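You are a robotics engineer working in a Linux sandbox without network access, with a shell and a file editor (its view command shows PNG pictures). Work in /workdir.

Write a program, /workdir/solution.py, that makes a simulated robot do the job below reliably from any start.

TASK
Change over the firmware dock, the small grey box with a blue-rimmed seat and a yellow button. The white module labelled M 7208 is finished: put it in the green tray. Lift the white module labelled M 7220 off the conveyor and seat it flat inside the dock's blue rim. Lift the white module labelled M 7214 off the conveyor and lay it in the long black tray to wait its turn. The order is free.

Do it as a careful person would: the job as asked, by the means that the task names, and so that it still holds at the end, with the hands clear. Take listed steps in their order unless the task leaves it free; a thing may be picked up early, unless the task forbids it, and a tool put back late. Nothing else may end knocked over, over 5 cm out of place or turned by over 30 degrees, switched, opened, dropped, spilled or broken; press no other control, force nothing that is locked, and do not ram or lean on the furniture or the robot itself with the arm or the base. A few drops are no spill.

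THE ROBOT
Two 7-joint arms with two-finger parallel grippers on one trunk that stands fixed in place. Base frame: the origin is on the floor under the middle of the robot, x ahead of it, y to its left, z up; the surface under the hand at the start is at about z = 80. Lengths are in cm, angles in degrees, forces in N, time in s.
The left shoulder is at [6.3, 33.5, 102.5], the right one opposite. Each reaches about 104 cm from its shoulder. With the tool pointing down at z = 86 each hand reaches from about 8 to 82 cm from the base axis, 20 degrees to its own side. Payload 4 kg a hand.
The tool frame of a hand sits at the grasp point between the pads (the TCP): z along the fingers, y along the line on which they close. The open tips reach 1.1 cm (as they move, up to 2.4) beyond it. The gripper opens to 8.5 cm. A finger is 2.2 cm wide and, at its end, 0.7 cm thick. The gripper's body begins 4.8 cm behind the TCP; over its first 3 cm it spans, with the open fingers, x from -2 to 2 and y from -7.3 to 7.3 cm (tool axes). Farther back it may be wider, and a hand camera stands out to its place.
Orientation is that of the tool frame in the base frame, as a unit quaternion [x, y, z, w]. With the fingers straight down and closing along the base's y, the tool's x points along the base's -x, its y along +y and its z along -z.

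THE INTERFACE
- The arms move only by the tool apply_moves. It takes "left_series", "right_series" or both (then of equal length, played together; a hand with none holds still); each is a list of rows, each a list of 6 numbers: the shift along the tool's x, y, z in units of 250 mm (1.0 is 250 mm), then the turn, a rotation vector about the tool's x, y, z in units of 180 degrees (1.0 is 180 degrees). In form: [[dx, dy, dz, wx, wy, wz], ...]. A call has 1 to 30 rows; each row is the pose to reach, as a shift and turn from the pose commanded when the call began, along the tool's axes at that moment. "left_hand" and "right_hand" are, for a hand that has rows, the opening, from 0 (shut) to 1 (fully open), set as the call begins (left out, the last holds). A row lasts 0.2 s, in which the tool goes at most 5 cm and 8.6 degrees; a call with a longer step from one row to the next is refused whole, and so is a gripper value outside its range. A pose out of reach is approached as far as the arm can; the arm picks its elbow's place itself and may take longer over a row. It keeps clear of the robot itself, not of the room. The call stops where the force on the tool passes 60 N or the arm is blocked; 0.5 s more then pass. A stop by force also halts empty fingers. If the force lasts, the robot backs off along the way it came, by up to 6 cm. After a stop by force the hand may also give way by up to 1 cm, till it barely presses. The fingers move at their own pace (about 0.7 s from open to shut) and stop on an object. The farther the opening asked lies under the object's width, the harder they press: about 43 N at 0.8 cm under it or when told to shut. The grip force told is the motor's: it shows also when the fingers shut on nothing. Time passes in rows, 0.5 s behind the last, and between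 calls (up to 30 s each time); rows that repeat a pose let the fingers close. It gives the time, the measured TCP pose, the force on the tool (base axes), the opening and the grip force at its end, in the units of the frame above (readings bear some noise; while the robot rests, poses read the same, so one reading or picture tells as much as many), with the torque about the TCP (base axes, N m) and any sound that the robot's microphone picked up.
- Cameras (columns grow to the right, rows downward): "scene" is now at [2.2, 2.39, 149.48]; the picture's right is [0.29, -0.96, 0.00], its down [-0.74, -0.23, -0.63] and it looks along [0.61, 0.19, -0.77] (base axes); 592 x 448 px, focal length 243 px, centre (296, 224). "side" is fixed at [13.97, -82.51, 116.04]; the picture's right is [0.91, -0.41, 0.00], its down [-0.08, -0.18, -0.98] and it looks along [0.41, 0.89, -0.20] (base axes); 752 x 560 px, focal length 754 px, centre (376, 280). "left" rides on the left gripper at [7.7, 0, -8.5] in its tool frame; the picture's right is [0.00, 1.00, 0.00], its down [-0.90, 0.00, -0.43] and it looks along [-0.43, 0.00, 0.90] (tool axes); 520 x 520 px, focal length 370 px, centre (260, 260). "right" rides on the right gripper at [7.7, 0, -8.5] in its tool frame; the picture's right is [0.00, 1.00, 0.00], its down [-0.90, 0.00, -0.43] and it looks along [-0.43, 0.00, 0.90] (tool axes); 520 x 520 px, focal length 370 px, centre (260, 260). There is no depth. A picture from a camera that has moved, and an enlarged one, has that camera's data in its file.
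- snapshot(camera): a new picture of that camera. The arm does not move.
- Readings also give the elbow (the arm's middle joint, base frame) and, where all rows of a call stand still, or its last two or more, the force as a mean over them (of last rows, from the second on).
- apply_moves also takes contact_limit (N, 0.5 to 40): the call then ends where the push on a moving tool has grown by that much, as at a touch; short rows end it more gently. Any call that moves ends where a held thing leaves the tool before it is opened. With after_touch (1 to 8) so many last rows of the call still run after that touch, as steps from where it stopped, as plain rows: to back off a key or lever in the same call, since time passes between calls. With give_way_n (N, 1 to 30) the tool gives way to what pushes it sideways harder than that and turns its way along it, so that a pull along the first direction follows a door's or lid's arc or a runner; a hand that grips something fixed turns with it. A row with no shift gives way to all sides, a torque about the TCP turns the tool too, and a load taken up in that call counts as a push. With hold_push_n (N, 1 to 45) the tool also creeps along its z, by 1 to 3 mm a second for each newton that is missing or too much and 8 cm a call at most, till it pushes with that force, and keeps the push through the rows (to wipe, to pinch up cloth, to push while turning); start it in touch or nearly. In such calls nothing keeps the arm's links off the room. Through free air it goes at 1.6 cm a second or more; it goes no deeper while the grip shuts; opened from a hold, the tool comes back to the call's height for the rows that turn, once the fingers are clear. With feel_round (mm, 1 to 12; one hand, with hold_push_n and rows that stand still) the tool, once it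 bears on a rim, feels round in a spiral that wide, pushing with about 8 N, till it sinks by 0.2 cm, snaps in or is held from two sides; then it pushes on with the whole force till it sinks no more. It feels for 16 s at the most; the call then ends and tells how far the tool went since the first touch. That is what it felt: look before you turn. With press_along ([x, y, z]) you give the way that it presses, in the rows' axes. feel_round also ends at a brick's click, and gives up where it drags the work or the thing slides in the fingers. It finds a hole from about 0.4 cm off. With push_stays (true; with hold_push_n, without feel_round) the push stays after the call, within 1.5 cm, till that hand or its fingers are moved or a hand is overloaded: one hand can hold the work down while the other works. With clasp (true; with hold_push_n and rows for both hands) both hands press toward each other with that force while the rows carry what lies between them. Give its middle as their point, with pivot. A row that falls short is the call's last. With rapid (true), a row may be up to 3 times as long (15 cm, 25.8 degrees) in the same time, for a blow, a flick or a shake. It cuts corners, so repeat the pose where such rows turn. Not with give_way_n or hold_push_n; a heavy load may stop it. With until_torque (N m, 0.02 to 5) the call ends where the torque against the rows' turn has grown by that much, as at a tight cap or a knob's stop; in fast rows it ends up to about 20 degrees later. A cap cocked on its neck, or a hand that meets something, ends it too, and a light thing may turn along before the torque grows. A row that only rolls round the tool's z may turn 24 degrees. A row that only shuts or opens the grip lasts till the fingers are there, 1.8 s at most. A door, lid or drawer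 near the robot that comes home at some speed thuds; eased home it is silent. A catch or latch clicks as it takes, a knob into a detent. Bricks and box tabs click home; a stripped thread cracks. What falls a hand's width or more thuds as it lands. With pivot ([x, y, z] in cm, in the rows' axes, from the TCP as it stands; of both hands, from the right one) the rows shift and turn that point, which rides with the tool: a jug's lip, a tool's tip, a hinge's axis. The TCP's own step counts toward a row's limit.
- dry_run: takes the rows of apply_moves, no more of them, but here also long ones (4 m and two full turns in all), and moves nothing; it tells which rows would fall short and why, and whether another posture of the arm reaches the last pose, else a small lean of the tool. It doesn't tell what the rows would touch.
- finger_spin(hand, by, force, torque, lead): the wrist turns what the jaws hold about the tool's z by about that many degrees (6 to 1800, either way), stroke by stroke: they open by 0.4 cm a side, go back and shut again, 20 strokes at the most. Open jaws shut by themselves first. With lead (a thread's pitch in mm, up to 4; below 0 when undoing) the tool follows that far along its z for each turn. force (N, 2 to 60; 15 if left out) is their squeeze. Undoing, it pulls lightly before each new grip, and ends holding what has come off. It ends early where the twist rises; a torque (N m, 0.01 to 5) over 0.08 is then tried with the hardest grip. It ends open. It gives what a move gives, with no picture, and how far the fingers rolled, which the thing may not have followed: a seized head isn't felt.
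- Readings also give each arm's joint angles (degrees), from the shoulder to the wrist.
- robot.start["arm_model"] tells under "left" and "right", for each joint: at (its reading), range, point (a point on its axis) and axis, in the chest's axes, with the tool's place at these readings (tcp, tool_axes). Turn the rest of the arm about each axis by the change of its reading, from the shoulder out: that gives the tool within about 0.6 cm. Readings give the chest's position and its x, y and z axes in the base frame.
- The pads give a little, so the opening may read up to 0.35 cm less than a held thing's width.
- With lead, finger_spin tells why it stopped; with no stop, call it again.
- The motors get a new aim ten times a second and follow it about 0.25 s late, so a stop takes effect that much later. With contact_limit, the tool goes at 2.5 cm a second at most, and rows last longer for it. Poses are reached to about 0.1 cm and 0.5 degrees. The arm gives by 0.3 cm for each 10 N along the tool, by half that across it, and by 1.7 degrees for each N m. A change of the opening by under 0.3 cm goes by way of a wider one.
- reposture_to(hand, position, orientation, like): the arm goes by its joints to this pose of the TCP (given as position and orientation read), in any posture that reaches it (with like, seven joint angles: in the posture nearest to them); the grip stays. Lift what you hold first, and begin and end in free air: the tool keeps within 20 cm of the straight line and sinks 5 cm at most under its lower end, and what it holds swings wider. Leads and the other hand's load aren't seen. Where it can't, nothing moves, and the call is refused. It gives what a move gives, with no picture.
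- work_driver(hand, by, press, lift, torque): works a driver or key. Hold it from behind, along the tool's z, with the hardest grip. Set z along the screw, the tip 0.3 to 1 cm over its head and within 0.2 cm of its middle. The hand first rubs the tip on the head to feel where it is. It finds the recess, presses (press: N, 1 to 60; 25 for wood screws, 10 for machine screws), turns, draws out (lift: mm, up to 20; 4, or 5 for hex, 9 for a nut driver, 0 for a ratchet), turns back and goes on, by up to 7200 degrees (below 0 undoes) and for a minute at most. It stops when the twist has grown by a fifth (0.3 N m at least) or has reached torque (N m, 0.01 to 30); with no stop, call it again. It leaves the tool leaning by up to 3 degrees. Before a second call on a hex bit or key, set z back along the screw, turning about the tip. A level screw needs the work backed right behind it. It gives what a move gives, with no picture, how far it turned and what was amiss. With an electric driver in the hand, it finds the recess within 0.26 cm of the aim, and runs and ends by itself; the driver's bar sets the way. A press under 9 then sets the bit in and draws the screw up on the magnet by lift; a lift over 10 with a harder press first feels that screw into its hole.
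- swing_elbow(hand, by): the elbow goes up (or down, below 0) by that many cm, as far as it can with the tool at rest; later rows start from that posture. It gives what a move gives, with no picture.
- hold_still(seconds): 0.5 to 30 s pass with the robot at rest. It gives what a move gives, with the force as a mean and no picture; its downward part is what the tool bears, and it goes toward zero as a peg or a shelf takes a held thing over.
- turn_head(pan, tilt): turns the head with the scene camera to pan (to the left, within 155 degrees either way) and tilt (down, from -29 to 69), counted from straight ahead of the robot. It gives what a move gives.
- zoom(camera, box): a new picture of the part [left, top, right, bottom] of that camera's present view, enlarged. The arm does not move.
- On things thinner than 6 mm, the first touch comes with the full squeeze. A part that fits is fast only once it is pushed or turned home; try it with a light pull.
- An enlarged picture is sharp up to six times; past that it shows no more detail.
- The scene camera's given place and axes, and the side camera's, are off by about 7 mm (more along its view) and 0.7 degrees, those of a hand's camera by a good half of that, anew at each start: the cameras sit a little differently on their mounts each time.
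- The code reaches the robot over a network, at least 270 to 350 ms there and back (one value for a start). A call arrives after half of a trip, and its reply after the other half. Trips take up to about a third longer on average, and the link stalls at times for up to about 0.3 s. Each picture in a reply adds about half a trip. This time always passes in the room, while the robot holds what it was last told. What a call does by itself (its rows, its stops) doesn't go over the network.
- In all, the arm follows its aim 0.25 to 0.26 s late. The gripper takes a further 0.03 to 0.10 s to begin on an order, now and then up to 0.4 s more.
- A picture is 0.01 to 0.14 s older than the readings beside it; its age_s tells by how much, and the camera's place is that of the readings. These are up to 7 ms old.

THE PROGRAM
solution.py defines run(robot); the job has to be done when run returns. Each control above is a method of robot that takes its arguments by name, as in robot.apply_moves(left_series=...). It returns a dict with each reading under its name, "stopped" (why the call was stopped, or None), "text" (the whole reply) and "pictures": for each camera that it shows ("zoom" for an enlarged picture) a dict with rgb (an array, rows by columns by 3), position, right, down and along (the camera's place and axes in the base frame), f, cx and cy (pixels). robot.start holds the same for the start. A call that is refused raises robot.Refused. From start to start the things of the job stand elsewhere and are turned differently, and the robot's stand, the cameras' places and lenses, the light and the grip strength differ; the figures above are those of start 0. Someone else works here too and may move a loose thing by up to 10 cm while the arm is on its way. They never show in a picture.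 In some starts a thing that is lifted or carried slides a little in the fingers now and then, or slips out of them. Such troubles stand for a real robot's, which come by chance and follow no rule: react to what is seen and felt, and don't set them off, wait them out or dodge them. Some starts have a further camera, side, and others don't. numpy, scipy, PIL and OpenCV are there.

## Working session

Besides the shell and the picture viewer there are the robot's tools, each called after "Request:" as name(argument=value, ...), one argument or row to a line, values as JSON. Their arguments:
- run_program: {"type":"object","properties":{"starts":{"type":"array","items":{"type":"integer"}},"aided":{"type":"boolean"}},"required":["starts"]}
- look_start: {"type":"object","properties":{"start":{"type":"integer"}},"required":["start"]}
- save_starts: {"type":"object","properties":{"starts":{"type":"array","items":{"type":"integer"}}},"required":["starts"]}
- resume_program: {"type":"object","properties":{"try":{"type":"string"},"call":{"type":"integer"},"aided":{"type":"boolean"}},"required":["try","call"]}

Start 0 reads:
time_s: 0.0
left_position: [34.74, 14.41, 120.56]
left_orientation: [0.0, 1.0, 0.0, 0.0]
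left_contact_force: [0.0, 0.0, 0.3]
left_moment: [0.02, -0.04, 0.03]
left_grip_width: 8.54
left_grip_force: 0.1
left_joint angles: [29.3, 5.0, -3.8, 71.9, 0.4, 103.1, 147.0]
left_elbow: [9.53, 31.82, 144.28]
right_position: [35.99, -10.94, 117.74]
right_orientation: [0.0, 1.0, 0.0, 0.0]
right_contact_force: [1.1, -0.5, 0.1]
right_moment: [-0.01, -0.02, -0.01]
right_grip_width: 8.51
right_grip_force: 0.1
right_joint angles: [35.7, 8.4, -0.5, 73.3, 0.1, 98.3, 143.8]
right_elbow: [11.56, -30.03, 144.1]
chest position: [0.02, -0.01, 102.49]
chest axes: [[1.0, -0.0002, 0.0], [0.0002, 1.0, 0.0], [0.0, 0.0, 1.0]]
head pan, tilt: [17.0, 50.6]
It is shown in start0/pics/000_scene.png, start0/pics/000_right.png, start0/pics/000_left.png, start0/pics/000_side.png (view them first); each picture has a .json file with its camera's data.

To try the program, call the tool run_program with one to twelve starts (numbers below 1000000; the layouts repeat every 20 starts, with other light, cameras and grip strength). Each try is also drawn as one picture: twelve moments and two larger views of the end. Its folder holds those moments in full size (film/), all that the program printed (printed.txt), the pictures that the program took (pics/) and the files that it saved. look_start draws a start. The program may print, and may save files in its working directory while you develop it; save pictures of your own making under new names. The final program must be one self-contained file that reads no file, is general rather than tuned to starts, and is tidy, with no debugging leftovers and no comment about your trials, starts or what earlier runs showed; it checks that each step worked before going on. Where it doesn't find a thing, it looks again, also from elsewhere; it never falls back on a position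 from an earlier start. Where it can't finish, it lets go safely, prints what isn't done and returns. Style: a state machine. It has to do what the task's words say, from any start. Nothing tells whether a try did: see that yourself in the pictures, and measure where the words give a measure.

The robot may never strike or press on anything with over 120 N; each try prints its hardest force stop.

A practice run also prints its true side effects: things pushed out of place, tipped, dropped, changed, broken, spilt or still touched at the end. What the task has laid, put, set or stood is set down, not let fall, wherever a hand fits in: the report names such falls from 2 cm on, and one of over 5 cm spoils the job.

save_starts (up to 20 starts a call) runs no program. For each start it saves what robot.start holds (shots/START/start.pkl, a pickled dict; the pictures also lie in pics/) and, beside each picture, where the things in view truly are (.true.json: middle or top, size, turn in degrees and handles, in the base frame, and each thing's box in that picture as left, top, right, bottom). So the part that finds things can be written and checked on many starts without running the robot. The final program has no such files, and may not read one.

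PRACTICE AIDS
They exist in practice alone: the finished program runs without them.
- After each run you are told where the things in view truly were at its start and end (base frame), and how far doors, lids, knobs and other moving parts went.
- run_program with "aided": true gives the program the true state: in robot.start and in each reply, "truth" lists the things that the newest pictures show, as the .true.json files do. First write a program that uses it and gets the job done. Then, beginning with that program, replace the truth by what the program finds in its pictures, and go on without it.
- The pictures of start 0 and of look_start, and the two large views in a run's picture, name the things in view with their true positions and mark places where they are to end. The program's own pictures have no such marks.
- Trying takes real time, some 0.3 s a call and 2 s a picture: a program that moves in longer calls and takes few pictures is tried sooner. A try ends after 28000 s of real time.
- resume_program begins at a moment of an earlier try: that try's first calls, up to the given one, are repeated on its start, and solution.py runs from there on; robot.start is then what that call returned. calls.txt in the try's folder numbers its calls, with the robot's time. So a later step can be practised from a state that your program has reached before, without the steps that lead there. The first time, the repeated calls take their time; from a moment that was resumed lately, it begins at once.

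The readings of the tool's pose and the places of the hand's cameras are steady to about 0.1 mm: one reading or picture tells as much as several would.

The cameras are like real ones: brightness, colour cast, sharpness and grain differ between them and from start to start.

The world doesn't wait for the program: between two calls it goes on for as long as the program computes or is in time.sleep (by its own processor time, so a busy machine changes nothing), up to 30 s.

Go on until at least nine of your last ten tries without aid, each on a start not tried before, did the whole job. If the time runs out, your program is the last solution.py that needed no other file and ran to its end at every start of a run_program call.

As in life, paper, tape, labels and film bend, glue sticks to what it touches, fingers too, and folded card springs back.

```bash
cd /workdir; ls -laR . | head -50; cat start0/pics/*.json; nproc; free -g; python3 -V; pip list 2>/dev/null
```

```text
.:
total 16
drwxr-xr-x  4 agent agent 4096 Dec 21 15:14 .
drwxr-xr-x 22 root  root  4096 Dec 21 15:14 ..
drwxr-xr-x  2 agent agent 4096 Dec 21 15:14 pics
drwxr-xr-x  3 agent agent 4096 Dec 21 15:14 start0

./pics:
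total 8
drwxr-xr-x 2 agent agent 4096 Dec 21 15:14 .
drwxr-xr-x 4 agent agent 4096 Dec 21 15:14 ..

./start0:
total 12
drwxr-xr-x 3 agent agent 4096 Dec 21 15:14 .
drwxr-xr-x 4 agent agent 4096 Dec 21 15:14 ..
drwxr-xr-x 2 agent agent 4096 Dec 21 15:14 pics

./start0/pics:
total 1588
drwxr-xr-x 2 agent agent   4096 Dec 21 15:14 .
drwxr-xr-x 3 agent agent   4096 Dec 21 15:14 ..
-rw-r--r-- 1 agent agent    191 Jan  1  1970 000_left.json
-rw-r--r-- 1 agent agent 326465 Jan  1  1970 000_left.png
-rw-r--r-- 1 agent agent    189 Jan  1  1970 000_right.json
-rw-r--r-- 1 agent agent 310366 Jan  1  1970 000_right.png
-rw-r--r-- 1 agent agent    193 Jan  1  1970 000_scene.json
-rw-r--r-- 1 agent agent 391434 Jan  1  1970 000_scene.png
-rw-r--r-- 1 agent agent    195 Jan  1  1970 000_side.json
-rw-r--r-- 1 agent agent 565583 Jan  1  1970 000_side.png
{"position": [27.07, 14.46, 129.04], "right": [-0.0001, 1.0, 0.0003], "down": [0.9016, -0.0, 0.4325], "along": [0.4325, 0.0004, -0.9016], "f": 370.1, "cx": 260.0, "cy": 260.0, "age_s": 0.019}{"position": [28.34, -10.91, 126.23], "right": [-0.0001, 1.0, -0.0], "down": [0.9018, 0.0002, 0.4321], "along": [0.4321, 0.0, -0.9018], "f": 370.1, "cx": 260.0, "cy": 260.0, "age_s": 0.025}{"position": [2.2, 2.39, 149.48], "right": [0.2927, -0.9562, 0.0], "down": [-0.7394, -0.2263, -0.6341], "along": [0.6063, 0.1856, -0.7733], "f": 243.1, "cx": 296.0, "cy": 224.0, "age_s": 0.018}{"position": [13.97, -82.51, 116.04], "right": [0.9098, -0.415, 0.0], "down": [-0.0843, -0.1848, -0.9792], "along": [0.4063, 0.8909, -0.2031], "f": 754.3, "cx": 376.0, "cy": 280.0, "age_s": 0.05}2
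               total        used        free      shared  buff/cache   available
Mem:               3           0           3           0           0           3
Swap:              0           0           0
Python 3.13.15
```

View /workdir/start0/pics/000_scene.png

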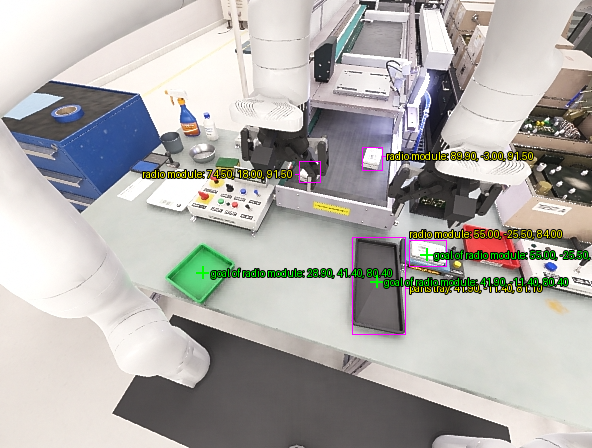

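View /workdir/start0/pics/000_right.png

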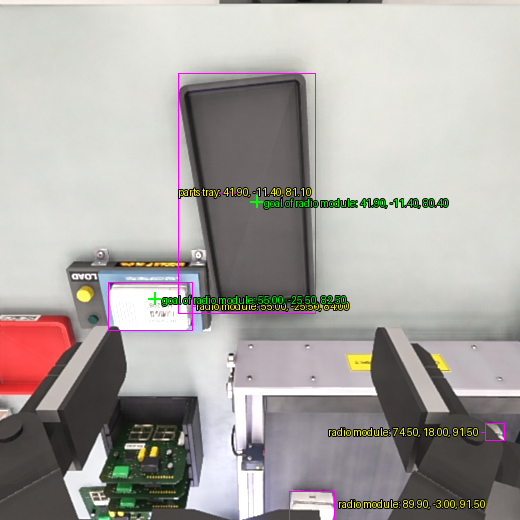

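View /workdir/start0/pics/000_left.png

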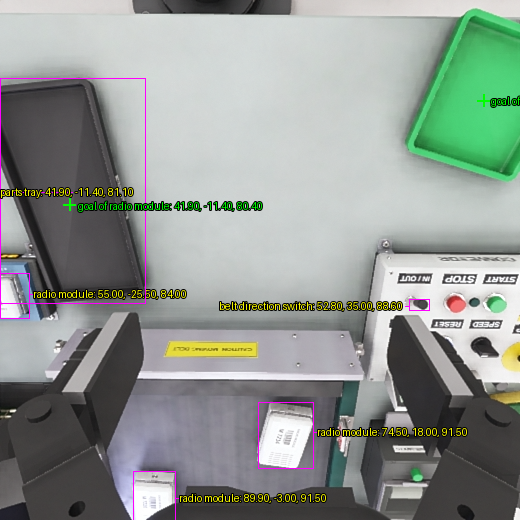

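View /workdir/start0/pics/000_side.png

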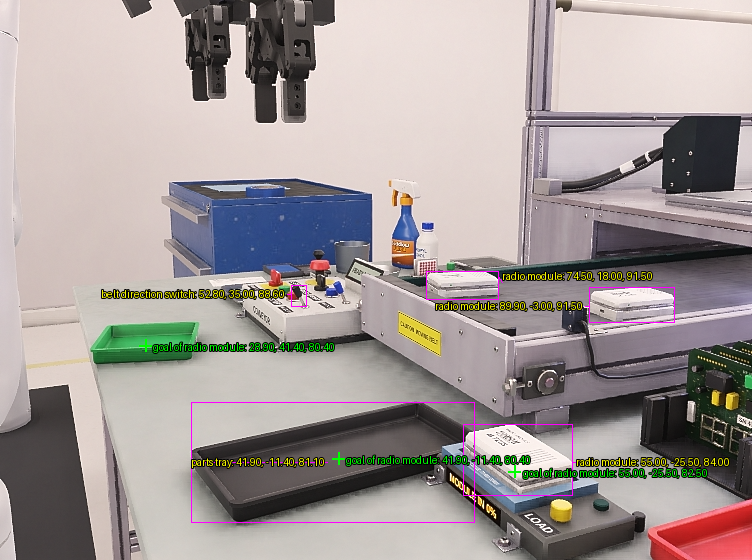

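Request:
save_starts(
  starts=[0,1,2,3,4,5,6,7,8,9,10,11,12,13,14,15,16,17,18,19],
)

```text
shots/0: start.pkl, pics/000_scene.true.json, pics/000_right.true.json, pics/000_left.true.json, pics/000_side.true.json
shots/1: start.pkl, pics/000_scene.true.json, pics/000_right.true.json, pics/000_left.true.json, pics/000_side.true.json
shots/2: start.pkl, pics/000_scene.true.json, pics/000_right.true.json, pics/000_left.true.json, pics/000_side.true.json
shots/3: start.pkl, pics/000_scene.true.json, pics/000_right.true.json, pics/000_left.true.json, pics/000_side.true.json
shots/4: start.pkl, pics/000_scene.true.json, pics/000_right.true.json, pics/000_left.true.json, pics/000_side.true.json
shots/5: start.pkl, pics/000_scene.true.json, pics/000_right.true.json, pics/000_left.true.json, pics/000_side.true.json
shots/6: start.pkl, pics/000_scene.true.json, pics/000_right.true.json, pics/000_left.true.json, pics/000_side.true.json
shots/7: start.pkl, pics/000_scene.true.json, pics/000_right.true.json, pics/000_left.true.json, pics/000_side.true.json
shots/8: start.pkl, pics/000_scene.true.json, pics/000_right.true.json, pics/000_left.true.json, pics/000_side.true.json
shots/9: start.pkl, pics/000_scene.true.json, pics/000_right.true.json, pics/000_left.true.json, pics/000_side.true.json
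shots/10: start.pkl, pics/000_scene.true.json, pics/000_right.true.json, pics/000_left.true.json, pics/000_side.true.json
shots/11: start.pkl, pics/000_scene.true.json, pics/000_right.true.json, pics/000_left.true.json, pics/000_side.true.json
shots/12: start.pkl, pics/000_scene.true.json, pics/000_right.true.json, pics/000_left.true.json, pics/000_side.true.json
shots/13: start.pkl, pics/000_scene.true.json, pics/000_right.true.json, pics/000_left.true.json, pics/000_side.true.json
shots/14: start.pkl, pics/000_scene.true.json, pics/000_right.true.json, pics/000_left.true.json, pics/000_side.true.json
shots/15: start.pkl, pics/000_scene.true.json, pics/000_right.true.json, pics/000_left.true.json, pics/000_side.true.json
shots/16: start.pkl, pics/000_scene.true.json, pics/000_right.true.json, pics/000_left.true.json, pics/000_side.true.json
shots/17: start.pkl, pics/000_scene.true.json, pics/000_right.true.json, pics/000_left.true.json, pics/000_side.true.json
shots/18: start.pkl, pics/000_scene.true.json, pics/000_right.true.json, pics/000_left.true.json, pics/000_side.true.json
shots/19: start.pkl, pics/000_scene.true.json, pics/000_right.true.json, pics/000_left.true.json, pics/000_side.true.json
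```

```bash
cd /workdir; ls -R shots | head -40; python3 -c "
import numpy, scipy, cv2, PIL
print(numpy.__version__, scipy.__version__, cv2.__version__, PIL.__version__)"; fc-list | head; find / -name "*.ttf" -o -name "*.otf" 2>/dev/null | head
```

```text
shots:
0
1
10
11
12
13
14
15
16
17
18
19
2
3
4
5
6
7
8
9

shots/0:
pics
start.pkl

shots/0/pics:
000_left.json
000_left.png
000_left.true.json
000_right.json
000_right.png
000_right.true.json
000_scene.json
000_scene.png
000_scene.true.json
000_side.json
000_side.png
000_side.true.json

2.3.5 1.16.1 4.12.0 12.3.0
```

```bash
cd /workdir; cat shots/0/pics/000_scene.true.json; echo; python3 -c "
import pickle
d=pickle.load(open('shots/0/start.pkl','rb'))
for k,v in d.items():
    if k=='pictures':
        for c,p in v.items(): print(c,{a:(b if a!='rgb' else b.shape) for a,b in p.items()})
    else: print(k,':',v)
"
```

```text
{"time_s": 0.0, "things": [{"name": "radio module", "centre": [55.0, -25.5, 84.0], "size": [10.0, 6.2, 3.0], "yaw": -90.0, "tilt": 0, "foot_top_z": [82.5, 85.5], "box": [409, 240, 446, 266]}, {"name": "green pass tray", "top": [28.9, 41.4, 80.4], "size": [13.5, 14.0], "yaw": 74.0}, {"name": "radio module", "centre": [89.9, -3.0, 91.5], "size": [10.0, 6.2, 3.0], "yaw": -4.0, "tilt": 0, "foot_top_z": [90.0, 93.0], "box": [362, 147, 382, 170]}, {"name": "firmware dock seat", "top": [55.0, -25.5, 82.5], "size": [10.2, 6.4], "yaw": -90.0}, {"name": "radio module", "centre": [74.5, 18.0, 91.5], "size": [10.0, 6.2, 3.0], "yaw": -11.0, "tilt": 0, "foot_top_z": [90.0, 93.0], "box": [299, 161, 320, 182]}, {"name": "black parts tray", "top": [41.9, -11.4, 80.4], "size": [28.0, 12.5], "yaw": -174.0}, {"name": "parts tray", "centre": [41.9, -11.4, 81.1], "size": [29.0, 13.5, 2.2], "yaw": -174.0, "tilt": 0,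 "foot_top_z": [80.0, 82.2], "box": [352, 237, 405, 334]}, {"name": "belt direction switch", "centre": [52.8, 35.0, 88.6], "handles": [[52.6, 35.0, 89.1]], "moves": "turns", "axis": [0.0, 1.0, 0.0], "pivot": [54.0, 35.0, 86.0], "now": -25.0, "shut_open": [-25.0, 25.0]}]}
stopped : None
text : time_s: 0.0
left_position: [34.74, 14.41, 120.56]
left_orientation: [0.0, 1.0, 0.0, 0.0]
left_contact_force: [0.0, 0.0, 0.3]
left_moment: [0.02, -0.04, 0.03]
left_grip_width: 8.54
left_grip_force: 0.1
left_joint angles: [29.3, 5.0, -3.8, 71.9, 0.4, 103.1, 147.0]
left_elbow: [9.53, 31.82, 144.28]
right_position: [35.99, -10.94, 117.74]
right_orientation: [0.0, 1.0, 0.0, 0.0]
right_contact_force: [1.1, -0.5, 0.1]
right_moment: [-0.01, -0.02, -0.01]
right_grip_width: 8.51
right_grip_force: 0.1
right_joint angles: [35.7, 8.4, -0.5, 73.3, 0.1, 98.3, 143.8]
right_elbow: [11.56, -30.03, 144.1]
chest position: [0.02, -0.01, 102.49]
chest axes: [[1.0, -0.0002, 0.0], [0.0002, 1.0, 0.0], [0.0, 0.0, 1.0]]
head pan, tilt: [17.0, 50.6]
time_s : 0.0
left_position : [34.74, 14.41, 120.56]
left_orientation : [0.0, 1.0, 0.0, 0.0]
left_contact_force : [0.0, 0.0, 0.3]
left_moment : [0.02, -0.04, 0.03]
left_grip_width : 8.54
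left_grip_force : 0.1
left_joint angles : [29.3, 5.0, -3.8, 71.9, 0.4, 103.1, 147.0]
left_elbow : [9.53, 31.82, 144.28]
right_position : [35.99, -10.94, 117.74]
right_orientation : [0.0, 1.0, 0.0, 0.0]
right_contact_force : [1.1, -0.5, 0.1]
right_moment : [-0.01, -0.02, -0.01]
right_grip_width : 8.51
right_grip_force : 0.1
right_joint angles : [35.7, 8.4, -0.5, 73.3, 0.1, 98.3, 143.8]
right_elbow : [11.56, -30.03, 144.1]
chest position : [0.02, -0.01, 102.49]
chest axes : [[1.0, -0.0002, 0.0], [0.0002, 1.0, 0.0], [0.0, 0.0, 1.0]]
head pan, tilt : [17.0, 50.6]
scene {'position': array([  2.2 ,   2.39, 149.48]), 'right': array([ 0.2927, -0.9562,  0.    ]), 'down': array([-0.7394, -0.2263, -0.6341]), 'along': array([ 0.6063,  0.1856, -0.7733]), 'f': 243.1, 'cx': 296.0, 'cy': 224.0, 'age_s': 0.018, 'rgb': (448, 592, 3)}
right {'position': array([ 28.34, -10.91, 126.23]), 'right': array([-1.e-04,  1.e+00, -0.e+00]), 'down': array([9.018e-01, 2.000e-04, 4.321e-01]), 'along': array([ 0.4321,  0.    , -0.9018]), 'f': 370.1, 'cx': 260.0, 'cy': 260.0, 'age_s': 0.025, 'rgb': (520, 520, 3)}
left {'position': array([ 27.07,  14.46, 129.04]), 'right': array([-1.e-04,  1.e+00,  3.e-04]), 'down': array([ 0.9016, -0.    ,  0.4325]), 'along': array([ 4.325e-01,  4.000e-04, -9.016e-01]), 'f': 370.1, 'cx': 260.0, 'cy': 260.0, 'age_s': 0.019, 'rgb': (520, 520, 3)}
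side {'position': array([ 13.97, -82.51, 116.04]), 'right': array([ 0.9098, -0.415 ,  0.    ]), 'down': array([-0.0843, -0.1848, -0.9792]), 'along': array([ 0.4063,  0.8909, -0.2031]), 'f': 754.3, 'cx': 376.0, 'cy': 280.0, 'age_s': 0.05, 'rgb': (560, 752, 3)}
arm_model : {'left': {'at': [29.31, 5.02, -3.84, 71.91, 0.35, 103.07, 146.96], 'range': [[-175.0, 175.0], [-126.0, 126.0], [-175.0, 175.0], [2.0, 145.0], [-175.0, 175.0], [-117.0, 117.0], [-175.0, 175.0]], 'point': [[6.0, 33.0, -12.84], [6.26, 33.47, 0.0], [8.18, 33.12, 20.96], [9.44, 31.69, 41.92], [26.11, 20.08, 46.64], [34.74, 14.43, 49.03], [34.74, 14.42, 32.29]], 'axis': [[0.0, 0.0, -1.0], [0.4896, 0.872, 0.0], [0.0763, -0.0429, 0.9962], [0.5466, 0.8373, -0.0059], [0.8164, -0.5314, 0.2262], [0.5455, 0.8381, 0.0001], [0.0001, 0.0001, -1.0]], 'slides': [False, False, False, False, False, False, False], 'tcp': [34.74, 14.42, 18.08], 'tool_axes': [[-1.0, 0.0003, -0.0001], [0.0003, 1.0, 0.0001], [0.0001, 0.0001, -1.0]]}, 'right': {'at': [35.74, 8.4, -0.49, 73.27, 0.07, 98.33, 143.77], 'range': [[-175.0, 175.0], [-126.0, 126.0], [-175.0, 175.0], [2.0, 145.0], [-175.0, 175.0], [-117.0, 117.0], [-175.0, 175.0]], 'point': [[6.0, -33.0, -12.84], [6.31, -33.44, 0.0], [9.18, -32.16, 20.81], [11.3, -29.85, 41.63], [27.56, -17.15, 44.65], [36.01, -10.95, 46.18], [36.0, -10.93, 29.43]], 'axis': [[0.0, 0.0, 1.0], [-0.584, 0.8117, 0.0], [-0.1185, -0.0853, -0.9893], [-0.5909, 0.8067, 0.0013], [-0.7983, -0.5846, -0.1449], [-0.5908, 0.8068, 0.0], [0.0, 0.0, 1.0]], 'slides': [False, False, False, False, False, False, False], 'tcp': [36.0, -10.93, 15.23], 'tool_axes': [[-1.0, 0.0003, 0.0], [0.0003, 1.0, 0.0], [0.0, 0.0, -1.0]]}}
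```

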